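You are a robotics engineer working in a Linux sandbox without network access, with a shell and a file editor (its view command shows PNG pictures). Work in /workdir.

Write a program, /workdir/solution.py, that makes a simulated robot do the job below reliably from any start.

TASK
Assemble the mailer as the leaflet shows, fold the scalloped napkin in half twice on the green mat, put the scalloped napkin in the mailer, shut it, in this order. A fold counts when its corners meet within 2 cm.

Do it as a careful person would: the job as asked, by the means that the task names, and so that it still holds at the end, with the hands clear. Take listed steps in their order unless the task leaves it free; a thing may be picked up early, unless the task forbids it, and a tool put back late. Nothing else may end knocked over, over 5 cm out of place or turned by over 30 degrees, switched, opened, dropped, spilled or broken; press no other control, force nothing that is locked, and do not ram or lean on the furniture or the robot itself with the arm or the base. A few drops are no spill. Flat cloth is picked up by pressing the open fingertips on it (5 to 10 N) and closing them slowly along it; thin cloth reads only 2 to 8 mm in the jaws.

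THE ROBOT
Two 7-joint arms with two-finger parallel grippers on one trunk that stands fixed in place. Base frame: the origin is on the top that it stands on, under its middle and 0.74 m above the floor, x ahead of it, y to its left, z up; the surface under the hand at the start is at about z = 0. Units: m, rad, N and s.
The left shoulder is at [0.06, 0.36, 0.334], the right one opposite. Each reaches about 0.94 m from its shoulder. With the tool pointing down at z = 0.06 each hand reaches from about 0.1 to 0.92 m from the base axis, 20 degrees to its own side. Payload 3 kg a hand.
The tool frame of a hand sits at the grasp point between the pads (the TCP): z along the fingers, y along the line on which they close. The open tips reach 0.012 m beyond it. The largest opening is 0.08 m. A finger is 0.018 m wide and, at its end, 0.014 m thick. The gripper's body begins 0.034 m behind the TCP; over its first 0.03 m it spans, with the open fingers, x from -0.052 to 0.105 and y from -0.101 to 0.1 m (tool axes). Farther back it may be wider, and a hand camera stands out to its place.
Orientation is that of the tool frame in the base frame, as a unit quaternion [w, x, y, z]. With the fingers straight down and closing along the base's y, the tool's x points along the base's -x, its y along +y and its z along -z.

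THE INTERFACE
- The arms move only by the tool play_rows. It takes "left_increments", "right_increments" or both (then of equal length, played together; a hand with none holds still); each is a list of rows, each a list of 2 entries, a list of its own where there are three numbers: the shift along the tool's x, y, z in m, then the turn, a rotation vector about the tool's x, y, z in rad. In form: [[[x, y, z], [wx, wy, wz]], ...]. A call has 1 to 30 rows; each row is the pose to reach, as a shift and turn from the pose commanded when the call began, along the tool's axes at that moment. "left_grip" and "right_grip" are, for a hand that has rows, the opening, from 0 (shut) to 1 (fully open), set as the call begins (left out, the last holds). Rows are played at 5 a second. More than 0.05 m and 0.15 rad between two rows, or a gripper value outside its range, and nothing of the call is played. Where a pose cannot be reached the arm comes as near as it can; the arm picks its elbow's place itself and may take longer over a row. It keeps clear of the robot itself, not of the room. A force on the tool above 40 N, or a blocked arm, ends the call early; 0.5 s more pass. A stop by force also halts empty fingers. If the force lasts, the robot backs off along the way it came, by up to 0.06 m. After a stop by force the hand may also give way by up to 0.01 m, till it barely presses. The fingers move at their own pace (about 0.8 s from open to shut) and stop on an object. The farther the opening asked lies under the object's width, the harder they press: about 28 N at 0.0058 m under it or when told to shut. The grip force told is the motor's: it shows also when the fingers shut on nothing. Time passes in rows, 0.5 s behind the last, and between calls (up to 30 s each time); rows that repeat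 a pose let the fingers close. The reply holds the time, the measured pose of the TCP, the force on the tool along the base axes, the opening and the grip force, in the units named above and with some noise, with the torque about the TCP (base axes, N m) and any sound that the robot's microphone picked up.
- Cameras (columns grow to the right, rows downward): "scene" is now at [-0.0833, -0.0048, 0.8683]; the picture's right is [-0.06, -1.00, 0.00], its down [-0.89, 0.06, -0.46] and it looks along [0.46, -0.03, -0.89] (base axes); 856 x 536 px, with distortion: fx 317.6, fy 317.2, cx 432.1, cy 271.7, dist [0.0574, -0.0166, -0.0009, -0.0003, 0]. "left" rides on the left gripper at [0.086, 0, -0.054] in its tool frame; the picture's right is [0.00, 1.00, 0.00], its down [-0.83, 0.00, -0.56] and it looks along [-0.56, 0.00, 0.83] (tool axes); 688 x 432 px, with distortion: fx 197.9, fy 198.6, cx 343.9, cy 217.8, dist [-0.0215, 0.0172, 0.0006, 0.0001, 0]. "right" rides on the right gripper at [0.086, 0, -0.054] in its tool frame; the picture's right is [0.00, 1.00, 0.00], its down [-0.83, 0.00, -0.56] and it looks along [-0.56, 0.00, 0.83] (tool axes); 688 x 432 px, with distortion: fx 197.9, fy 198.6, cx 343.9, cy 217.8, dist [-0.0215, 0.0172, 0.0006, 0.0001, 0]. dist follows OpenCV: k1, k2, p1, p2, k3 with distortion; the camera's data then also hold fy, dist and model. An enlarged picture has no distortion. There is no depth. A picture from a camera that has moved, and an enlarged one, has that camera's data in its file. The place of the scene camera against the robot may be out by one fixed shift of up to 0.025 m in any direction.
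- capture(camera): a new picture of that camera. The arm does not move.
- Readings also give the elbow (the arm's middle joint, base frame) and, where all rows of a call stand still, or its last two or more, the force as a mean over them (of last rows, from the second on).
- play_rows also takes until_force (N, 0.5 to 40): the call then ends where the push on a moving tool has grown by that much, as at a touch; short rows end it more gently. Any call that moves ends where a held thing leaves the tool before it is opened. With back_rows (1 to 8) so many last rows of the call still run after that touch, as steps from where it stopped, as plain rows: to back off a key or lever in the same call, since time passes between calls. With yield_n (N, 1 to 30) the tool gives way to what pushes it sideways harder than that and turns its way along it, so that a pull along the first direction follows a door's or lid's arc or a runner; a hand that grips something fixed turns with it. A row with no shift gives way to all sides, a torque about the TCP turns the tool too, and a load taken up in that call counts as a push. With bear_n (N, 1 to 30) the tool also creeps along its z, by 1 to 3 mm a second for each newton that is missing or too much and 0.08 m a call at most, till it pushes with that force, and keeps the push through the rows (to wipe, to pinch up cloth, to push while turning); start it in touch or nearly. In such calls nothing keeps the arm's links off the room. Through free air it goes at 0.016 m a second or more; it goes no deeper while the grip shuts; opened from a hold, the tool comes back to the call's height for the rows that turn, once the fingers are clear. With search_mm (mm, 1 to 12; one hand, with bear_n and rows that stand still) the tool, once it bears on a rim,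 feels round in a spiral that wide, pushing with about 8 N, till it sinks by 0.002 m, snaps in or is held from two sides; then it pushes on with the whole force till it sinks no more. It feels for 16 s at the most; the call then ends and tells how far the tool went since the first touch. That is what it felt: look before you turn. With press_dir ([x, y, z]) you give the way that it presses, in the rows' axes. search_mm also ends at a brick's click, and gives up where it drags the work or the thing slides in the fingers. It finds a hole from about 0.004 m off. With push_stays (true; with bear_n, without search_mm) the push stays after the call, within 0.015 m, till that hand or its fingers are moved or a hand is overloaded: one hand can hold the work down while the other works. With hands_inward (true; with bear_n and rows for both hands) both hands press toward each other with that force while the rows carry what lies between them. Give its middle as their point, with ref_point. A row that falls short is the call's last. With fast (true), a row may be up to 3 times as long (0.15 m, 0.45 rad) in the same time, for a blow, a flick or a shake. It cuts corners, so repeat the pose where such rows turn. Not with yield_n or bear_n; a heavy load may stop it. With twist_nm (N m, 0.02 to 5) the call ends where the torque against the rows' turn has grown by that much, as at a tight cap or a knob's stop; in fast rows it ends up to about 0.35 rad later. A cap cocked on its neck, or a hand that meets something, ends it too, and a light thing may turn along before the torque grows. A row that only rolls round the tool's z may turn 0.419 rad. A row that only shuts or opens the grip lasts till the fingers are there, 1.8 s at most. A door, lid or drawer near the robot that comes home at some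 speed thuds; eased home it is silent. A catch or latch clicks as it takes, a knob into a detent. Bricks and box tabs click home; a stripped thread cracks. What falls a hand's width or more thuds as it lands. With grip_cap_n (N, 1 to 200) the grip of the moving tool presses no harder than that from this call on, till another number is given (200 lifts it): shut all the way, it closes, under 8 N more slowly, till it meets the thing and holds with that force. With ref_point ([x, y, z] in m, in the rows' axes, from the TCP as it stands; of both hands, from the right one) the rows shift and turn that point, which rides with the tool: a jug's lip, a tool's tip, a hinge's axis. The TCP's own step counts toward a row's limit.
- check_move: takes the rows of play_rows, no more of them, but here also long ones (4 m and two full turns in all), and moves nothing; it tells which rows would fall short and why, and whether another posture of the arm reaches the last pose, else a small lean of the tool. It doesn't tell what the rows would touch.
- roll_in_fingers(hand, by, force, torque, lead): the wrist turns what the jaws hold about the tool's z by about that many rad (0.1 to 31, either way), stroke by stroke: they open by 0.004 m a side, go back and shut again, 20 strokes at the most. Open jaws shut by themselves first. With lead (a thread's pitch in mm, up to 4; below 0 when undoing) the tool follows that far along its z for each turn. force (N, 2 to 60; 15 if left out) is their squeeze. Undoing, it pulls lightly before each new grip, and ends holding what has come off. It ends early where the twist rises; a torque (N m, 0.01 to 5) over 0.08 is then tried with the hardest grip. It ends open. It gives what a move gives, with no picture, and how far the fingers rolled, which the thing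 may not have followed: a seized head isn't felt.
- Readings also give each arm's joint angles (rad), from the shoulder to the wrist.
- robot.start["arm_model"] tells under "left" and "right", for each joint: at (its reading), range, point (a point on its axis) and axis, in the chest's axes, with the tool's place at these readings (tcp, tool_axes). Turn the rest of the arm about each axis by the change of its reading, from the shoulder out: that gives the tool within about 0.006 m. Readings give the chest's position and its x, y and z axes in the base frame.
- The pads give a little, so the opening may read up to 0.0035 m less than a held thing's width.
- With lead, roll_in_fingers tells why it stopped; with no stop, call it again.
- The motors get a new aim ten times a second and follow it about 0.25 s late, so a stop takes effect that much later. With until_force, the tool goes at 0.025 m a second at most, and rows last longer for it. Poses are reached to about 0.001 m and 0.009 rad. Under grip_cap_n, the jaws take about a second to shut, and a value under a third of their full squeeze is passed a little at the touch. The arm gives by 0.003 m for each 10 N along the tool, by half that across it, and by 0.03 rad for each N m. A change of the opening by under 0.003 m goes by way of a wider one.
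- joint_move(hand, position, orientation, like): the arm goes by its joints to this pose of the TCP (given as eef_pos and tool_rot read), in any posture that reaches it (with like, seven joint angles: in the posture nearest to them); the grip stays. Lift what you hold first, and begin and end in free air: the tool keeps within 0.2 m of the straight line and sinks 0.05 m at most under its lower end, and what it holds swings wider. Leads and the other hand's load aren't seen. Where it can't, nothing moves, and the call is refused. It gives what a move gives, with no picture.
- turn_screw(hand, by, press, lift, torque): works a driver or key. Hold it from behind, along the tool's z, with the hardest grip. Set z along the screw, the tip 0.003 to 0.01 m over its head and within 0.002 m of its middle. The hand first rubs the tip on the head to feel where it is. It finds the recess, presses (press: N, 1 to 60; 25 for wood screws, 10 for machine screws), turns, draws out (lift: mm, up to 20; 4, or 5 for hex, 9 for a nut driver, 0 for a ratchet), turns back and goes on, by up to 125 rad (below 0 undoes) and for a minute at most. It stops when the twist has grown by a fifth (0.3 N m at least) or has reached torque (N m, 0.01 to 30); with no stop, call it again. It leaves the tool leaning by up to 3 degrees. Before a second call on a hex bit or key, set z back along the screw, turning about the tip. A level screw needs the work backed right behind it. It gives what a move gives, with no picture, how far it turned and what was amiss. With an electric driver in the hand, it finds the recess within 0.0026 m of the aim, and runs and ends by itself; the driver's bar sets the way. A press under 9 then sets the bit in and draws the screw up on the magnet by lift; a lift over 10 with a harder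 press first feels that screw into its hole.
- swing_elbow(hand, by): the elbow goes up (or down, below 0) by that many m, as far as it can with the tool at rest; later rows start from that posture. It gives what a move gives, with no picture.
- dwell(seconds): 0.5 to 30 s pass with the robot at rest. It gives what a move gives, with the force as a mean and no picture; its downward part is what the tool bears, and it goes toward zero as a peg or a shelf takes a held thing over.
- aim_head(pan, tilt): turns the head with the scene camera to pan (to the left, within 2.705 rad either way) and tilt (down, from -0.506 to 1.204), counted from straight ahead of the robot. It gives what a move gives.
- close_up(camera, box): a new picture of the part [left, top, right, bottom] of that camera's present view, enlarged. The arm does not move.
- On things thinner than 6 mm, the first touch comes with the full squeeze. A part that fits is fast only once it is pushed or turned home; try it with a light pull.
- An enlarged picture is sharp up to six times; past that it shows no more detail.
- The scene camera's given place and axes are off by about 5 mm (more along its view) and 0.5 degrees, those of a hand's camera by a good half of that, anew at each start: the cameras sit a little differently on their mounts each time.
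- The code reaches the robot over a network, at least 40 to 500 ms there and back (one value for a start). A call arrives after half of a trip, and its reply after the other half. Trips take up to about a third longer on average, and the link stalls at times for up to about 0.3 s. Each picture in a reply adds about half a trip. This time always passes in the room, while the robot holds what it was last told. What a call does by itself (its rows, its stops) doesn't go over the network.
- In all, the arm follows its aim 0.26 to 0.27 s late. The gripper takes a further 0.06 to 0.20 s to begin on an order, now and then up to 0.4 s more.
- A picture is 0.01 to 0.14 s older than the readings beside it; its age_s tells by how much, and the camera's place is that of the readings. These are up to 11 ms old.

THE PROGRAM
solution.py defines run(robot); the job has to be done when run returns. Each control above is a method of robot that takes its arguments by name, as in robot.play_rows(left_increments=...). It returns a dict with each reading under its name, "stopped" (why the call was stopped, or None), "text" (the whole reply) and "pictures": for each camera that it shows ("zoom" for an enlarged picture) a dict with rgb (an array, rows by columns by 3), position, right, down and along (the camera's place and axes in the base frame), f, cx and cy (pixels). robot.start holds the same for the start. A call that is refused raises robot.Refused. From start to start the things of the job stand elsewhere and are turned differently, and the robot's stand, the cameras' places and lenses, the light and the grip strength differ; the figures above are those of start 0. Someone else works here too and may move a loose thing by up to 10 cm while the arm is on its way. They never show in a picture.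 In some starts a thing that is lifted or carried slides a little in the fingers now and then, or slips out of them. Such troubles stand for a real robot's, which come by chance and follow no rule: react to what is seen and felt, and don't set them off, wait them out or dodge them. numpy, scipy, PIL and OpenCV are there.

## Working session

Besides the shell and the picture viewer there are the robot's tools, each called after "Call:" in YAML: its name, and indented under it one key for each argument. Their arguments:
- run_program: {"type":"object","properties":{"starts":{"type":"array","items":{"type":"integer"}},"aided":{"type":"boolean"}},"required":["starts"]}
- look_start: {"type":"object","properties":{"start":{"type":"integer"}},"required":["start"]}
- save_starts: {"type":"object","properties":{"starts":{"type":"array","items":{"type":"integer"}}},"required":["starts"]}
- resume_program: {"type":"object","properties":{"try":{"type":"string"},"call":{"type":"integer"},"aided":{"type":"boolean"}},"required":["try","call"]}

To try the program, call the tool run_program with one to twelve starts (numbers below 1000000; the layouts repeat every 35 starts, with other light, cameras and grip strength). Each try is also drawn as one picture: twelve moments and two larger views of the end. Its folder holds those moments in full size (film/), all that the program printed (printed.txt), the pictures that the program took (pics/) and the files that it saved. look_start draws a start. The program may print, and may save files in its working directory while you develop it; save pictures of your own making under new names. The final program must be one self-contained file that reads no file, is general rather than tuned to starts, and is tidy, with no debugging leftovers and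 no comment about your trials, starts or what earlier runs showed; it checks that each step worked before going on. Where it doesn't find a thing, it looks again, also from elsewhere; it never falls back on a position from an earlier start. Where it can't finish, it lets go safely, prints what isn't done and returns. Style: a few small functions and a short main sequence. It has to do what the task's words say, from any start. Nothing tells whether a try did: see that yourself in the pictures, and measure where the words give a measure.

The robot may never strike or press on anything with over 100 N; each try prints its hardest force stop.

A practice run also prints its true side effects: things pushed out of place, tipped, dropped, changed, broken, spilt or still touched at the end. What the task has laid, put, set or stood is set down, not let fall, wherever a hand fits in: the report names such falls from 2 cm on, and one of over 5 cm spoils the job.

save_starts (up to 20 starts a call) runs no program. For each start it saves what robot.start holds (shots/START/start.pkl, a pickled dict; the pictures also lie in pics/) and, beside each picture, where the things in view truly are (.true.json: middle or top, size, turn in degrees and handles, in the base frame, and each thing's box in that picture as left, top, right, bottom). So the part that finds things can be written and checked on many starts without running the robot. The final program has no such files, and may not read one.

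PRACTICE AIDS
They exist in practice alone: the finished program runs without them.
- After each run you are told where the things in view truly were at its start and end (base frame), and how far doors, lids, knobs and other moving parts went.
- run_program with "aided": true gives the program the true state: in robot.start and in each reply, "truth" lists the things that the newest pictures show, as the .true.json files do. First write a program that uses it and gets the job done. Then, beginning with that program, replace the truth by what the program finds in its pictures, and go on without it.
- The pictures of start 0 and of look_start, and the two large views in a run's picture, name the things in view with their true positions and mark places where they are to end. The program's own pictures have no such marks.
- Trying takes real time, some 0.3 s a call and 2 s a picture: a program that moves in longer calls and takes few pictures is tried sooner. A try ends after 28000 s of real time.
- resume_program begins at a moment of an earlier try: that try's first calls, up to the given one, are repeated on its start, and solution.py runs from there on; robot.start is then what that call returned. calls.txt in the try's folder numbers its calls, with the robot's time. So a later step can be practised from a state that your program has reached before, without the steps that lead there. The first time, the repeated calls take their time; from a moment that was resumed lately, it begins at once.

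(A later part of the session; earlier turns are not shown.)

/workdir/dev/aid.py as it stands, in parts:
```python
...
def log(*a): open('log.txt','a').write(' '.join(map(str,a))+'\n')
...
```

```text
truly, at the end (base frame, m): mailer middle [0.429, -0.144, 0.002], turned 180.0 degrees; scalloped napkin middle [0.366, 0.179, 0.003], its own corners [[0.237, 0.301, 0.004], [0.243, 0.056, 0.004], [0.49, 0.061, 0.004], [0.484, 0.305, 0.004]], 100% lying open; green mat top [0.37, 0.18, 0.003], turned -90.0 degrees; mailer inside top [0.429, -0.148, 0.003], turned 180.0 degrees; mailer tuck flap middle [0.429, -0.283, 0.234], turned to 1.1 degrees (shut 90.0, open 0.0); mailer right inner wall middle [0.252, -0.143, 0.002], turned to 0.2 degrees (shut 90.0, open 0.0); mailer right wall top middle [0.279, -0.143, 0.002], turned to 0.4 degrees (shut 90.0, open 0.0); mailer right outer wall middle [0.307, -0.143, 0.002], turned to -0.5 degrees (shut 90.0, open 0.0); mailer right front ear middle [0.296, -0.042, 0.02], turned to -0.0 degrees (shut 90.0, open 0.0); mailer right back ear middle [0.295, -0.236, 0.024], turned to -1.0 degrees (shut 90.0, open 0.0); mailer lid middle [0.429, -0.26, 0.131], turned to 1.1 degrees (shut 90.0, open 0.0); mailer right lid wing middle [0.324, -0.261, 0.137], turned to 0.7 degrees (shut 90.0, open 0.0); mailer left lid wing middle [0.534, -0.262, 0.136], turned to 0.1 degrees (shut 90.0, open 0.0); mailer back wall middle [0.429, -0.236, 0.025], turned to 76.3 degrees (shut 90.0, open 0.0); mailer front wall middle [0.43, -0.042, 0.02], turned to 51.1 degrees (shut 90.0, open 0.0); mailer left back ear middle [0.563, -0.237, 0.023], turned to -1.0 degrees (shut 90.0, open 0.0)
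truly, parts that move: mailer left outer wall turns from 90 (shut) to 0 (open) degrees: 0 at the start, 0 to 0.6 on the way, 0 at the end; mailer back wall turns from 90 (shut) to 0 (open) degrees: -0 at the start, -0 to 138.2 on the way, 76.3 at the end; mailer left wall top turns from 90 (shut) to 0 (open) degrees: 0 at the start, 0 to 0 on the way, -0 at the end; mailer front wall turns from 90 (shut) to 0 (open) degrees: 0 at the start, -0.1 to 101.4 on the way, 51.1 at the end; mailer left back ear turns from 90 (shut) to 0 (open) degrees: 0 at the start, -1 to 0.1 on the way, -1 at the end; mailer left inner wall turns from 90 (shut) to 0 (open) degrees: 0 at the start, 0 to 0 on the way, -0 at the end; mailer left front ear turns from 90 (shut) to 0 (open) degrees: -0 at the start, -0 to -0 on the way, -0 at the end; mailer right outer wall turns from 90 (shut) to 0 (open) degrees: 0 at the start, -0.9 to 1.2 on the way, -0.5 at the end
facing 180  p4.5:t4/s0 p3.5:t2/s0 p6:t4/s0 p4.5:t4/s0 raise_front_[85] raise_back_w[122] crease_back_[152] stops

start 13: the program ran to its end; ended at 369 s after 225 calls; force stops 0; side effects: none; picture: runs/063_start13/film.png
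truly, at the start (base frame, m): mailer middle [0.354, -0.239, 0.002], turned -139.0 degrees; scalloped napkin middle [0.316, 0.129, 0.003], its own corners [[0.187, 0.251, 0.004], [0.193, 0.006, 0.004], [0.44, 0.011, 0.004], [0.434, 0.255, 0.004]], 100% lying open; green mat top [0.32, 0.13, 0.003], turned -90.0 degrees; mailer inside top [0.357, -0.242, 0.003], turned -139.0 degrees; mailer leaflet middle [0.584, 0.174, 0.133], turned -89.0 degrees; mailer left lid wing middle [0.581, -0.338, 0.002], turned to 0.0 degrees (shut 90.0, open 0.0); mailer lid middle [0.499, -0.403, 0.002], turned to 0.0 degrees (shut 90.0, open 0.0); mailer back wall middle [0.427, -0.322, 0.002], turned to -0.0 degrees (shut 90.0, open 0.0); mailer left back ear middle [0.527, -0.232, 0.002], turned to 0.0 degrees (shut 90.0, open 0.0); mailer tuck flap middle [0.569, -0.483, 0.002], turned to 0.0 degrees (shut 90.0, open 0.0); mailer right lid wing middle [0.424, -0.477, 0.002], turned to 0.0 degrees (shut 90.0, open 0.0); mailer left outer wall middle [0.446, -0.158, 0.002], turned to 0.0 degrees (shut 90.0, open 0.0); mailer left wall top middle [0.466, -0.14, 0.002], turned to 0.0 degrees (shut 90.0, open 0.0); mailer right back ear middle [0.326, -0.409, 0.002], turned to 0.0 degrees (shut 90.0, open 0.0); mailer left inner wall middle [0.487, -0.122, 0.002], turned to 0.0 degrees (shut 90.0, open 0.0); mailer right outer wall middle [0.262, -0.32, 0.002], turned to 0.0 degrees (shut 90.0, open 0.0)
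truly, at the end (base frame, m): mailer middle [0.459, -0.19, 0.002], turned -170.0 degrees; scalloped napkin middle [0.316, 0.129, 0.003], its own corners [[0.187, 0.251, 0.004], [0.193, 0.006, 0.004], [0.44, 0.011, 0.004], [0.434, 0.255, 0.004]], 100% lying open; green mat top [0.32, 0.13, 0.003], turned -90.0 degrees; mailer inside top [0.46, -0.194, 0.003], turned -170.0 degrees; mailer tuck flap middle [0.485, -0.33, 0.233], turned to 1.1 degrees (shut 90.0, open 0.0); mailer right inner wall middle [0.286, -0.221, 0.002], turned to 0.2 degrees (shut 90.0, open 0.0); mailer right wall top middle [0.312, -0.216, 0.002], turned to 0.3 degrees (shut 90.0, open 0.0); mailer right outer wall middle [0.339, -0.212, 0.002], turned to -0.4 degrees (shut 90.0, open 0.0); mailer right front ear middle [0.31, -0.116, 0.021], turned to -0.0 degrees (shut 90.0, open 0.0); mailer right back ear middle [0.344, -0.305, 0.024], turned to -0.9 degrees (shut 90.0, open 0.0); mailer lid middle [0.481, -0.306, 0.131], turned to 1.0 degrees (shut 90.0, open 0.0); mailer right lid wing middle [0.378, -0.326, 0.136], turned to 0.6 degrees (shut 90.0, open 0.0); mailer left lid wing middle [0.584, -0.289, 0.136], turned to 0.2 degrees (shut 90.0, open 0.0); mailer front wall middle [0.442, -0.092, 0.022], turned to 56.6 degrees (shut 90.0, open 0.0); mailer back wall middle [0.476, -0.281, 0.025], turned to 75.5 degrees (shut 90.0, open 0.0); mailer left back ear middle [0.608, -0.257, 0.023], turned to -0.9 degrees (shut 90.0, open 0.0)
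truly, parts that move: mailer left lid wing turns from 90 (shut) to 0 (open) degrees: 0 at the start, 0 to 0.2 on the way, 0.2 at the end; mailer lid turns from 90 (shut) to 0 (open) degrees: 0 at the start, -0.9 to 14.5 on the way, 1 at the end; mailer back wall turns from 90 (shut) to 0 (open) degrees: -0 at the start, -0 to 138 on the way, 75.5 at the end; mailer left back ear turns from 90 (shut) to 0 (open) degrees: 0 at the start, -0.9 to 2 on the way, -0.9 at the end; mailer tuck flap turns from 90 (shut) to 0 (open) degrees: 0 at the start, 0 to 1.2 on the way, 1.1 at the end; mailer right lid wing turns from 90 (shut) to 0 (open) degrees: 0 at the start, 0 to 0.6 on the way, 0.6 at the end; mailer left outer wall turns from 90 (shut) to 0 (open) degrees: 0 at the start, 0 to 0.6 on the way, 0 at the end; mailer left wall top turns from 90 (shut) to 0 (open) degrees: 0 at the start, 0 to 0 on the way, -0 at the end
facing 180  p4.5:t2/s0 p3.5:t0/s0 p6:t4/s0 p4.5:t4/s0 raise_front_[110,131] raise_back_w[169] crease_back_[210] stops

start 14: the program ran to its end; ended at 293 s after 183 calls; force stops 0; side effects: none; picture: runs/063_start14/film.png
truly, at the start (base frame, m): mailer middle [0.297, -0.25, 0.002], turned -110.0 degrees; scalloped napkin middle [0.366, 0.179, 0.003], its own corners [[0.238, 0.3, 0.004], [0.243, 0.056, 0.004], [0.49, 0.06, 0.004], [0.484, 0.305, 0.004]], 100% lying open; green mat top [0.37, 0.18, 0.003], turned -90.0 degrees; mailer inside top [0.3, -0.251, 0.003], turned -110.0 degrees; mailer leaflet middle [0.642, 0.253, 0.133], turned -90.0 degrees; mailer left lid wing middle [0.544, -0.23, 0.002], turned to 0.0 degrees (shut 90.0, open 0.0); mailer tuck flap middle [0.601, -0.363, 0.002], turned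 to 0.0 degrees (shut 90.0, open 0.0); mailer lid middle [0.502, -0.326, 0.002], turned to 0.0 degrees (shut 90.0, open 0.0); mailer left back ear middle [0.446, -0.162, 0.002], turned to 0.0 degrees (shut 90.0, open 0.0); mailer back wall middle [0.4, -0.288, 0.002], turned to -0.0 degrees (shut 90.0, open 0.0); mailer right lid wing middle [0.471, -0.426, 0.002], turned to 0.0 degrees (shut 90.0, open 0.0); round seal middle [0.437, 0.475, 0.05], turned -90.0 degrees; seal block middle [0.465, 0.475, 0.025], turned -90.0 degrees; mailer right back ear middle [0.353, -0.414, 0.002], turned to 0.0 degrees (shut 90.0, open 0.0); mailer left outer wall middle [0.339, -0.135, 0.002], turned to 0.0 degrees (shut 90.0, open 0.0); mailer left wall top middle [0.349, -0.11, 0.002], turned to 0.0 degrees (shut 90.0, open 0.0)
truly, at the end (base frame, m): mailer middle [0.43, -0.146, 0.002], turned -171.0 degrees; scalloped napkin middle [0.366, 0.179, 0.003], its own corners [[0.238, 0.3, 0.004], [0.243, 0.056, 0.004], [0.49, 0.06, 0.004], [0.484, 0.305, 0.004]], 100% lying open; green mat top [0.37, 0.18, 0.003], turned -90.0 degrees; mailer inside top [0.431, -0.15, 0.003], turned -171.0 degrees; mailer tuck flap middle [0.452, -0.279, 0.235], turned to 1.1 degrees (shut 90.0, open 0.0); mailer right inner wall middle [0.256, -0.175, 0.002], turned to 0.3 degrees (shut 90.0, open 0.0); mailer right wall top middle [0.282, -0.171, 0.002], turned to -0.1 degrees (shut 90.0, open 0.0); mailer right outer wall middle [0.309, -0.166, 0.002], turned to -0.2 degrees (shut 90.0, open 0.0); mailer right front ear middle [0.281, -0.069, 0.019], turned to 0.2 degrees (shut 90.0, open 0.0); mailer right back ear middle [0.313, -0.26, 0.024], turned to -0.9 degrees (shut 90.0, open 0.0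); mailer lid middle [0.449, -0.259, 0.132], turned to 2.9 degrees (shut 90.0, open 0.0); mailer right lid wing middle [0.346, -0.277, 0.137], turned to 0.4 degrees (shut 90.0, open 0.0); mailer left lid wing middle [0.552, -0.243, 0.137], turned to 0.3 degrees (shut 90.0, open 0.0); mailer back wall middle [0.445, -0.237, 0.025], turned to 76.0 degrees (shut 90.0, open 0.0); mailer front wall middle [0.413, -0.046, 0.02], turned to 49.9 degrees (shut 90.0, open 0.0); mailer left back ear middle [0.577, -0.216, 0.023], turned to -0.9 degrees (shut 90.0, open 0.0)
truly, parts that move: mailer left lid wing turns from 90 (shut) to 0 (open) degrees: 0 at the start, 0 to 0.4 on the way, 0.3 at the end; mailer tuck flap turns from 90 (shut) to 0 (open) degrees: 0 at the start, 0 to 1.2 on the way, 1.1 at the end; mailer lid turns from 90 (shut) to 0 (open) degrees: 0 at the start, -0.7 to 15.3 on the way, 2.9 at the end; mailer left back ear turns from 90 (shut) to 0 (open) degrees: 0 at the start, -0.9 to 1.2 on the way, -0.9 at the end; mailer back wall turns from 90 (shut) to 0 (open) degrees: -0 at the start, -0 to 137.7 on the way, 76 at the end; mailer right lid wing turns from 90 (shut) to 0 (open) degrees: 0 at the start, 0 to 0.5 on the way, 0.4 at the end; mailer right back ear turns from 90 (shut) to 0 (open) degrees: 0 at the start, -4.8 to 0.7 on the way, -0.9 at the end; mailer left outer wall turns from 90 (shut) to 0 (open) degrees: 0 at the start, 0 to 0.5 on the way, 0 at the end
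facing 180  p4.5:t4/s0 p3.5:t0/s0 p6:t4/s0 p4.5:t4/s0 raise_front_[105] raise_back_w[142] crease_back_[168] stops

start 22: the program ran to its end; ended at 357 s after 204 calls; force stops 0; side effects: none; picture: runs/063_start22/film.png
truly, at the start (base frame, m): mailer middle [0.241, -0.179, 0.002], turned -144.0 degrees; scalloped napkin middle [0.366, 0.279, 0.003], its own corners [[0.237, 0.401, 0.004], [0.243, 0.156, 0.004], [0.49, 0.161, 0.004], [0.484, 0.405, 0.004]], 100% lying open; green mat top [0.37, 0.28, 0.003], turned -90.0 degrees; mailer inside top [0.244, -0.182, 0.003], turned -144.0 degrees; mailer leaflet middle [0.637, 0.284, 0.133], turned -89.0 degrees; mailer left back ear middle [0.414, -0.188, 0.002], turned to 0.0 degrees (shut 90.0, open 0.0); mailer left lid wing middle [0.458, -0.299, 0.002], turned to 0.0 degrees (shut 90.0, open 0.0); mailer left inner wall middle [0.384, -0.075, 0.002], turned to 0.0 degrees (shut 90.0, open 0.0); round seal middle [0.437, 0.575, 0.05], turned -90.0 degrees; mailer left wall top middle [0.362, -0.091, 0.002], turned to 0.0 degrees (shut 90.0, open 0.0); seal block middle [0.465, 0.575, 0.025], turned -90.0 degrees; mailer left outer wall middle [0.34, -0.107, 0.002], turned to 0.0 degrees (shut 90.0, open 0.0); mailer lid middle [0.371, -0.356, 0.002], turned to 0.0 degrees (shut 90.0, open 0.0); mailer back wall middle [0.306, -0.268, 0.002], turned to -0.0 degrees (shut 90.0, open 0.0); mailer tuck flap middle [0.433, -0.441, 0.002], turned to 0.0 degrees (shut 90.0, open 0.0); mailer left front ear middle [0.285, -0.012, 0.002], turned to -0.0 degrees (shut 90.0, open 0.0)
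truly, at the end (base frame, m): mailer middle [0.459, -0.044, 0.002], turned 170.0 degrees; scalloped napkin middle [0.366, 0.279, 0.003], its own corners [[0.237, 0.401, 0.004], [0.243, 0.156, 0.004], [0.49, 0.161, 0.004], [0.484, 0.405, 0.004]], 100% lying open; green mat top [0.37, 0.28, 0.003], turned -90.0 degrees; mailer inside top [0.459, -0.048, 0.003], turned 170.0 degrees; mailer tuck flap middle [0.437, -0.174, 0.235], turned to 1.1 degrees (shut 90.0, open 0.0); mailer right inner wall middle [0.285, -0.014, 0.002], turned to 0.3 degrees (shut 90.0, open 0.0); mailer right wall top middle [0.312, -0.018, 0.002], turned to -0.3 degrees (shut 90.0, open 0.0); mailer right outer wall middle [0.339, -0.023, 0.002], turned to -0.0 degrees (shut 90.0, open 0.0); mailer right back ear middle [0.312, -0.112, 0.024], turned to -1.1 degrees (shut 90.0, open 0.0); mailer right front ear middle [0.344, 0.078, 0.02], turned to 0.0 degrees (shut 90.0, open 0.0); mailer lid middle [0.44, -0.156, 0.132], turned to 3.0 degrees (shut 90.0, open 0.0); mailer right lid wing middle [0.337, -0.139, 0.137], turned to 0.6 degrees (shut 90.0, open 0.0); mailer left lid wing middle [0.543, -0.174, 0.137], turned to 0.1 degrees (shut 90.0, open 0.0); mailer back wall middle [0.444, -0.135, 0.025], turned to 76.4 degrees (shut 90.0, open 0.0); mailer front wall middle [0.477, 0.056, 0.02], turned to 51.8 degrees (shut 90.0, open 0.0); mailer left back ear middle [0.576, -0.158, 0.024], turned to -1.0 degrees (shut 90.0, open 0.0)
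truly, parts that move: mailer left back ear turns from 90 (shut) to 0 (open) degrees: 0 at the start, -1 to 0.7 on the way, -1 at the end; mailer left lid wing turns from 90 (shut) to 0 (open) degrees: 0 at the start, 0 to 0.1 on the way, 0.1 at the end; mailer left inner wall turns from 90 (shut) to 0 (open) degrees: 0 at the start, 0 to 0 on the way, -0 at the end; mailer left wall top turns from 90 (shut) to 0 (open) degrees: 0 at the start, 0 to 0 on the way, -0 at the end; mailer left outer wall turns from 90 (shut) to 0 (open) degrees: 0 at the start, 0 to 0.5 on the way, 0 at the end; mailer lid turns from 90 (shut) to 0 (open) degrees: 0 at the start, -0.9 to 15.3 on the way, 3 at the end; mailer back wall turns from 90 (shut) to 0 (open) degrees: -0 at the start, -0 to 137.8 on the way, 76.4 at the end; mailer tuck flap turns from 90 (shut) to 0 (open) degrees: 0 at the start, 0 to 1.3 on the way, 1.1 at the end
facing 180  p4.5:t4/s0 p3.5:t2/s0 p6:t4/s0 p4.5:t4/s0 raise_front_[106] raise_back_w[143] crease_back_[189] stops

start 33: the program ran to its end; ended at 359 s after 202 calls; force stops 0; side effects: none; picture: runs/063_start33/film.png
truly, at the start (base frame, m): mailer middle [0.234, -0.224, 0.002], turned -68.0 degrees; scalloped napkin middle [0.366, 0.179, 0.003], its own corners [[0.237, 0.301, 0.004], [0.243, 0.056, 0.004], [0.49, 0.061, 0.004], [0.484, 0.305, 0.004]], 100% lying open; green mat top [0.37, 0.18, 0.003], turned -90.0 degrees; mailer inside top [0.238, -0.222, 0.003], turned -68.0 degrees; mailer right lid wing middle [0.482, -0.235, 0.002], turned to 0.0 degrees (shut 90.0, open 0.0); mailer right back ear middle [0.386, -0.306, 0.002], turned to 0.0 degrees (shut 90.0, open 0.0); mailer leaflet middle [0.634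, 0.182, 0.133], turned -86.0 degrees; mailer lid middle [0.437, -0.14, 0.002], turned to 0.0 degrees (shut 90.0, open 0.0); mailer tuck flap middle [0.534, -0.1, 0.002], turned to 0.0 degrees (shut 90.0, open 0.0); mailer back wall middle [0.336, -0.182, 0.002], turned to -0.0 degrees (shut 90.0, open 0.0); mailer right wall top middle [0.291, -0.362, 0.002], turned to 0.0 degrees (shut 90.0, open 0.0); mailer right inner wall middle [0.301, -0.387, 0.002], turned to 0.0 degrees (shut 90.0, open 0.0); mailer right outer wall middle [0.281, -0.337, 0.002], turned to 0.0 degrees (shut 90.0, open 0.0); mailer left lid wing middle [0.402, -0.042, 0.002], turned to 0.0 degrees (shut 90.0, open 0.0); round seal middle [0.437, 0.475, 0.05], turned -90.0 degrees; mailer left back ear middle [0.284, -0.059, 0.002], turned to 0.0 degrees (shut 90.0, open 0.0)
truly, at the end (base frame, m): mailer middle [0.458, -0.141, 0.002], turned 171.0 degrees; scalloped napkin middle [0.366, 0.179, 0.003], its own corners [[0.237, 0.301, 0.004], [0.243, 0.056, 0.004], [0.49, 0.061, 0.004], [0.484, 0.305, 0.004]], 100% lying open; green mat top [0.37, 0.18, 0.003], turned -90.0 degrees; mailer inside top [0.457, -0.145, 0.003], turned 171.0 degrees; mailer tuck flap middle [0.435, -0.28, 0.234], turned to 1.1 degrees (shut 90.0, open 0.0); mailer right inner wall middle [0.283, -0.112, 0.002], turned to 0.3 degrees (shut 90.0, open 0.0); mailer right wall top middle [0.31, -0.117, 0.002], turned to 0.2 degrees (shut 90.0, open 0.0); mailer right outer wall middle [0.337, -0.121, 0.002], turned to -0.4 degrees (shut 90.0, open 0.0); mailer right front ear middle [0.342, -0.02, 0.019], turned to -0.0 degrees (shut 90.0, open 0.0); mailer right back ear middle [0.311, -0.211, 0.024], turned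 to -1.0 degrees (shut 90.0, open 0.0); mailer lid middle [0.439, -0.257, 0.131], turned to 1.1 degrees (shut 90.0, open 0.0); mailer right lid wing middle [0.336, -0.241, 0.137], turned to 0.5 degrees (shut 90.0, open 0.0); mailer left lid wing middle [0.542, -0.275, 0.136], turned to 0.0 degrees (shut 90.0, open 0.0); mailer back wall middle [0.443, -0.232, 0.025], turned to 75.9 degrees (shut 90.0, open 0.0); mailer front wall middle [0.474, -0.04, 0.02], turned to 50.1 degrees (shut 90.0, open 0.0); mailer left back ear middle [0.575, -0.254, 0.023], turned to -1.0 degrees (shut 90.0, open 0.0)
truly, parts that move: mailer right lid wing turns from 90 (shut) to 0 (open) degrees: 0 at the start, 0 to 0.5 on the way, 0.5 at the end; mailer right back ear turns from 90 (shut) to 0 (open) degrees: 0 at the start, -5.3 to 1.7 on the way, -1 at the end; mailer lid turns from 90 (shut) to 0 (open) degrees: 0 at the start, -1 to 14.6 on the way, 1.1 at the end; mailer tuck flap turns from 90 (shut) to 0 (open) degrees: 0 at the start, 0 to 1.2 on the way, 1.1 at the end; mailer back wall turns from 90 (shut) to 0 (open) degrees: -0 at the start, -0 to 138.1 on the way, 75.9 at the end; mailer right wall top turns from 90 (shut) to 0 (open) degrees: 0 at the start, -0.2 to 0.2 on the way, 0.2 at the end; mailer right inner wall turns from 90 (shut) to 0 (open) degrees: 0 at the start, 0 to 0.5 on the way, 0.3 at the end; mailer right outer wall turns from 90 (shut) to 0 (open) degrees: 0 at the start, -0.8 to 0.9 on the way, -0.4 at the end
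facing 180  p4.5:t4/s0 p3.5:t4/s0 p6:t4/s0 p4.5:t4/s0 raise_front_[107] raise_back_w[144] crease_back_[187] stops
```

```bash
cd /workdir; echo --2; grep -v 'carry_blank:\(8\|9\|1[0-4]\)' runs/063_start2/log.txt | tail -42 | cut -c1-150; echo --6; grep -n 'lf=\|lt=' runs/063_start6/log.txt | cut -c1-190 | head
```

```text
--2
#25 44s stand_clear:10  er[0.8,3.1,-0.5]
#26 48s stand_clear:10  er[-0.2,0.3,-0.2]
#27 49s stand_clear:10  er[0.1,-0.5,0.0]
#28 50s approach:11  el[-0.1,3.4,2.4]
#29 58s approach:11  el[0.1,-0.4,0.0]
#30 59s approach:11  el[-0.1,1.2,-0.4]
   look 4 moved 0mm 0.1deg 
#40 79s carry_blank:17  M=(335,-225,2,96,0) L[0,0,2] w0.0 er[2.4,-1.3,0.9] | el[1.2,-0.3,0.2]
#41 82s carry_blank:17  er[2.2,-0.7,1.3] | el[2.0,-0.7,-0.1]
#42 83s carry_blank:19  er[1.6,-0.6,-0.3] | el[1.8,-0.4,0.6]
#43 84s carry_blank:20  er[1.4,-1.3,-0.1] | el[1.6,0.6,-0.8]
   look 5 moved 92mm 93.6deg 
#47 88s stand_clear:10  er[2.4,2.4,0.1]
#48 92s stand_clear:10  er[-0.2,-0.5,-0.3]
#49 94s stand_clear:10  er[-0.1,-0.4,-0.3]
#50 98s approach:11  el[-0.1,-0.2,0.0]
#51 99s approach:11  el[0.9,1.0,-0.3]
   look 6 moved 0mm 0.0deg 
#61 119s carry_blank:17  M=(345,-232,2,112,0) er[-0.9,1.4,0.4] | el[-1.4,-3.5,-0.8]
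#62 122s carry_blank:17  er[-0.0,2.1,0.4] | el[-0.1,-1.2,1.0]
#63 123s carry_blank:19  er[0.2,0.7,-1.0] | el[-0.9,-1.5,1.1]
#64 124s carry_blank:20  er[-0.9,0.1,-1.0] | el[-1.3,-1.4,1.3]
   look 7 moved 80mm 78.2deg 
#68 130s approach:11  el[-0.1,-0.0,-0.2]
#69 131s approach:11  el[0.2,0.8,0.8]
   look 8 moved 0mm 0.0deg 
#80 155s carry_blank:17  M=(347,-227,2,114,0) L[-1,-1,0] w0.0 er[-1.0,-1.0,-0.5] | el[0.8,-0.5,2.5]
#81 157s carry_blank:17  er[0.0,-1.9,2.2] | el[-0.1,0.6,1.7]
#82 158s carry_blank:19  er[1.1,-1.5,0.6] | el[1.3,0.9,2.2]
#83 160s carry_blank:20  er[0.1,-1.4,0.3] | el[1.6,2.1,3.7]
   look 9 moved 114mm 65.6deg 
#87 169s approach:11  el[-0.1,0.4,-0.4]
#88 170s approach:11  el[-0.2,-0.9,0.6]
   look 10 moved 0mm 0.0deg 
#99 193s carry_blank:17  M=(348,-231,2,114,0) er[-0.7,-1.8,0.4] | el[0.7,0.9,-0.4]
#100 195s carry_blank:17  er[0.0,-0.6,0.9] | el[2.1,1.5,0.6]
#101 196s carry_blank:19  er[-0.9,-1.8,0.8] | el[1.5,1.5,-1.1]
#102 197s carry_blank:20  er[-0.1,-0.4,-0.1] | el[0.9,1.5,-1.6]
   look 11 moved 74mm 56.0deg 
#106 203s stand_clear:10  el[-0.0,-0.1,0.1]
#107 204s stand_clear:10  el[-0.1,0.5,0.0]
#108 209s approach:11  er[84.4,-10.2,47.6] | the right forearm leant on something, up to 236 N | hardest press of base, trunk or arm so far: 167 N | s
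--6
13:#17 29s carry_blank:17  M=(356,-385,2,156,0) rf=2 lf=2 L[-5,2,0] w0.2 R[3,-1,-1] w0.2 er[1.3,-0.2,0.7] | el[-0.9,-0.4,-0.2]
27:#35 48s carry_blank:14  M=(364,-383,2,162,0) rf=0 lf=0 L[-4,3,0] w0.2 R[5,-1,0] w0.2 er[1.8,-1.1,0.5] | el[-1.6,-0.2,0.2]
28:#36 50s carry_blank:17  M=(368,-379,2,165,0) rf=3 lf=3 L[-4,2,1] w0.2 R[4,-1,0] w0.2 er[1.4,-0.5,0.9] | el[-2.0,-0.7,0.8]
29:#37 51s carry_blank:19  rf=1 lf=1 er[0.1,-0.1,-0.3] | el[-0.4,-0.9,0.6]
40:#52 65s carry_blank:17  M=(372,-376,2,167,0) rf=3 lf=3 L[-5,2,1] w0.2 R[5,-2,0] w0.2 er[1.2,0.5,0.0] | el[-1.1,0.4,-0.1]
41:#53 66s carry_blank:19  rf=1 lf=1 er[0.4,0.3,-0.6] | el[0.5,-0.1,0.2]
163:#195 260s carry_blank:17  M=(380,-370,3,172,1) lf=-1 L[0,2,-1] w0.1 R[0,-3,0] w0.0 er[0.8,-0.2,-0.6] | el[1.2,1.8,-0.6]
220:#264 338s walk_edge_up:6  lf=1 R[-5,3,18] w79.0 el[0.0,0.2,-0.3]
269:#320 429s slide_box:1  M=(354,-215,8,201,2) F=80 B=0 lf=-4 lt=31 li=23 L[-15,-15,0] w6.9 el[-9.4,-7.4,-0.4]
272:#324 434s slide_box:1  M=(349,-208,10,198,3) F=75 lt=33 L[-21,-25,4] w15.6 el[-12.6,-12.6,0.8]
```

```bash
cd /workdir; python3 - <<'E'
import re,glob,numpy as np,collections
D=collections.defaultdict(list)
for f in glob.glob('runs/063_start*/log.txt'):
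    for l in open(f):
        m=re.match(r'#\d+ \d+s (\S+)',l)
        if m:
            for h,e in re.findall(r'e([lr])(\[[^\]]*\])',l): D[m.group(1),h].append(eval(e))
for k,v in sorted(D.items()):
    v=np.array(v)
    if len(v)>=8: print(k,len(v),'med',np.median(v,0).round(1),'p90',np.percentile(abs(v),90,axis=0).round(1))
E
grep -h 'gap-\?[0-9]' runs/063_start*/log.txt | sed 's/^#[0-9]* [0-9]*s \([a-z_]*\).*gap\(-\?[0-9]*\).*/\1 \2/' | sort -k1,1 -k2,2n | awk '$1!=p{print; p=$1}'; grep -h 'leant\|out of reach' runs/063_start*/log.txt | cut -c1-220 | head
```

```text
('approach:11', 'l') 127 med [0. 0. 0.] p90 [0.8 0.9 1. ]
('approach:11', 'r') 36 med [-0.2  0.1  0.1] p90 [1.  1.4 1.6]
('carry_blank:12', 'l') 31 med [ 0.1 -0.1  0.1] p90 [0.8 0.7 0.9]
('carry_blank:12', 'r') 31 med [0.2 0.1 0.2] p90 [0.9 0.9 0.7]
('carry_blank:14', 'l') 52 med [0.  0.6 0.1] p90 [1.3 1.9 1.2]
('carry_blank:14', 'r') 52 med [ 0.2 -0.7  0.2] p90 [1.5 1.6 0.9]
('carry_blank:17', 'l') 38 med [-0.1  0.5  0. ] p90 [2.1 2.9 2.6]
('carry_blank:17', 'r') 38 med [ 0.  -0.2  0. ] p90 [1.7 2.1 1.7]
('carry_blank:19', 'l') 31 med [ 0.3 -0.3  0.3] p90 [1.5 1.8 1.8]
('carry_blank:19', 'r') 31 med [0.1 0.2 0. ] p90 [1.5 1.6 1.1]
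('carry_blank:20', 'l') 31 med [ 0.2  0.1 -0.2] p90 [1.3 1.8 3. ]
('carry_blank:20', 'r') 31 med [-0.2 -0.2 -0.1] p90 [1.8 1.5 1.4]
('carry_blank:8', 'l') 31 med [ 0.1 -0.2  0.2] p90 [1.6 2.5 1.8]
('carry_blank:8', 'r') 62 med [ 0.  -0.1 -0.1] p90 [1.6 1.4 1.1]
('carry_blank:9', 'l') 31 med [0.  0.1 0. ] p90 [1.  1.9 1.3]
('carry_blank:9', 'r') 31 med [-0.1 -0.1 -0.1] p90 [1.2 1.7 0.8]
('crease_back_wall:3', 'r') 27 med [ 0.1 -0.1  0.2] p90 [1.1 0.9 0.9]
('crease_back_wall:4', 'r') 18 med [-0.4  0.3 -0.4] p90 [1.6 1.  1.2]
('crease_back_wall:6', 'r') 9 med [ 0.2 -0.2 -0.5] p90 [0.9 1.6 1.2]
('hold_down:1', 'l') 9 med [ 0.3 -0.7  0.2] p90 [1.5 1.2 1.3]
('hold_down:1', 'r') 75 med [-0.3  0.  -0.2] p90 [1.5 1.3 1.3]
('hold_down:2', 'l') 18 med [ 0.  -0.2  3.8] p90 [1.3 1.2 6.8]
('hold_down:2', 'r') 112 med [-0.2  0.   4.2] p90 [1.2 1.3 7.1]
('let_go:3', 'l') 17 med [-0.3  0.   0.2] p90 [1.  1.  1.7]
('let_up:1', 'l') 9 med [-0.3  0.  -0.4] p90 [0.9 0.7 0.7]
('let_up:1', 'r') 45 med [-0.2 -0.2  0.6] p90 [1.2 1.4 0.9]
('let_up:2', 'l') 9 med [ 0.   0.5 -0.5] p90 [1.1 1.5 1.2]
('let_up:2', 'r') 45 med [-0.5 -0.1 -0.1] p90 [1.4 1.6 1.1]
('raise_back_wall:10', 'r') 10 med [0.2 0.6 0. ] p90 [0.9 1.  0.7]
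('raise_back_wall:11', 'r') 10 med [ 0.6 -0.2  0.2] p90 [2.8 2.2 4.2]
('raise_back_wall:12', 'l') 10 med [-0.2  0.1  0. ] p90 [1.  2.  2.3]
('raise_back_wall:7', 'l') 10 med [-0.6 -0.2 -1.1] p90 [3.3 4.2 3.9]
('raise_back_wall:9', 'l') 10 med [-0.2 -1.2  0.4] p90 [2.9 2.9 4.2]
('raise_front_wall:4', 'l') 10 med [-0.5 -0.   0.2] p90 [1.4 0.8 1. ]
('raise_front_wall:5', 'l') 10 med [-0.3 -0.8  0.7] p90 [1.7 1.3 1. ]
('release:1', 'l') 17 med [-0.3 -0.1  0. ] p90 [0.9 0.9 1.8]
('release:2', 'l') 17 med [-0.2  0.5  0.2] p90 [1.6 1.2 1.3]
('run:11', 'l') 70 med [ 0.  -1.   0.6] p90 [1.4 2.3 1.4]
('run:2', 'l') 10 med [-0.3  0.  -0.1] p90 [1.6 1.2 1.9]
('slide_box:1', 'l') 25 med [-0.2 -0.3  0.1] p90 [2.3 1.4 1. ]
('stand_clear:10', 'l') 41 med [0. 0. 0.] p90 [0.7 1.2 0.8]
('stand_clear:10', 'r') 64 med [0. 0. 0.] p90 [1.3 1.  0.9]
('take_front_wall:10', 'l') 17 med [ 0.1  0.  -0.2] p90 [1.1 1.2 0.6]
('take_front_wall:11', 'l') 17 med [ 0.   0.  -0.3] p90 [1.  1.2 0.7]
('take_front_wall:12', 'l') 17 med [ 0.1 -0.4  0.1] p90 [1.  0.7 0.9]
('take_front_wall:13', 'l') 17 med [ 0.1 -0.2  0.3] p90 [0.9 0.9 0.9]
('take_front_wall:14', 'l') 17 med [ 0.1 -0.3  0.3] p90 [0.9 0.8 0.9]
('take_front_wall:7', 'l') 17 med [ 0.2  0.  -0.1] p90 [1.7 1.7 1.6]
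('take_front_wall:8', 'l') 17 med [ 0.2 -0.4 -0.1] p90 [1.2 1.3 0.6]
('walk_edge_up:17', 'l') 139 med [ 0.6 -2.2 -0.1] p90 [2.6 4.4 1.5]
('walk_edge_up:6', 'l') 76 med [-0.2 -0.3  0.2] p90 [1.3 1.8 1.4]
('walk_edge_up:7', 'l') 46 med [ 0.  -0.6  0.4] p90 [1.4 2.  1.4]
('walk_edge_up:9', 'l') 46 med [ 0.  -0.1  0. ] p90 [0.7 1.  0.6]
approach 14
back_off 11
carry_blank 21
hold_down 10
raise_back_wall 24
stand_clear 23
walk_edge_up 10
#39 58s walk_edge_up:17  M=(417,-344,2,168,0) R[-1,0,2] w80.0 el[-1.8,0.1,-5.5] | gap14 | the left forearm leant on something, up to 22 N | stopped in row 6 (left hand): the arm was blocked (forearm on the other 
#40 60s walk_edge_up:17  M=(417,-342,2,168,0) R[-2,-6,20] w80.0 er[0.1,0.1,7.0] | el[-0.5,-0.1,-0.2] | gap19 | the left forearm leant on something, up to 11 N
#41 62s walk_edge_up:17  M=(418,-344,2,168,0) el[-0.5,-1.9,-3.0] | gap10 | the left forearm leant on something, up to 29 N | stopped in row 7 (right hand): the force on the tool passed its limit a
#42 64s back_off:3  M=(418,-342,2,168,0) L[0,0,0] w40.2 R[1,0,0] w39.9 er[0.7,1.1,-1.0] | el[0.6,-0.1,-0.4] | gap11 | the left forearm leant on something, up to 5 N
#162 264s raise_back_wall:7  M=(439,-373,74,191,55) F=30 B=54 L[-1,-4,-6] w2.8 R[-3,3,20] w0.0 el[-2.5,6.1,-3.7] | left hand out of reach, approached as far as the arm can: row 21 (row 21: the arm is stretched; short by 
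#108 209s approach:11  er[84.4,-10.2,47.6] | the right forearm leant on something, up to 236 N | hardest press of base, trunk or arm so far: 167 N | stopped (right hand): th
#61 75s approach:11  el[0.3,0.4,-5.5] | gap14 | left hand out of reach, approached as far as the arm can: row 5 (row 5: the arm would meet the other arm; short by 0.005 m 
#226 289s carry_blank:17  M=(383,-383,2,174,0) er[-0.2,0.4,0.1] | el[-0.3,4.0,0.3] | left hand out of reach, approached as far as the arm can: row 4 (row 4: joint 7 at its end (1 is at the shoulder
#254 323s approach:11  er[0.6,-0.4,-254.5] | right hand out of reach, approached as far as the arm can: row 1 (row 1: joint 4 at its end (1 is at the shoulder); short by 0.0
#337 458s raise_back_wall:11  M=(412,-224,58,227,34) F=50 B=32 ro=-2 lb=3 lo=2 lt=35 li=18 L[-2,-2,0] w4.6 er[5.1,10.8,-35.2] | right hand out of reach, approached as far as the arm can: row 3 (row 3: the arm would meet 
```

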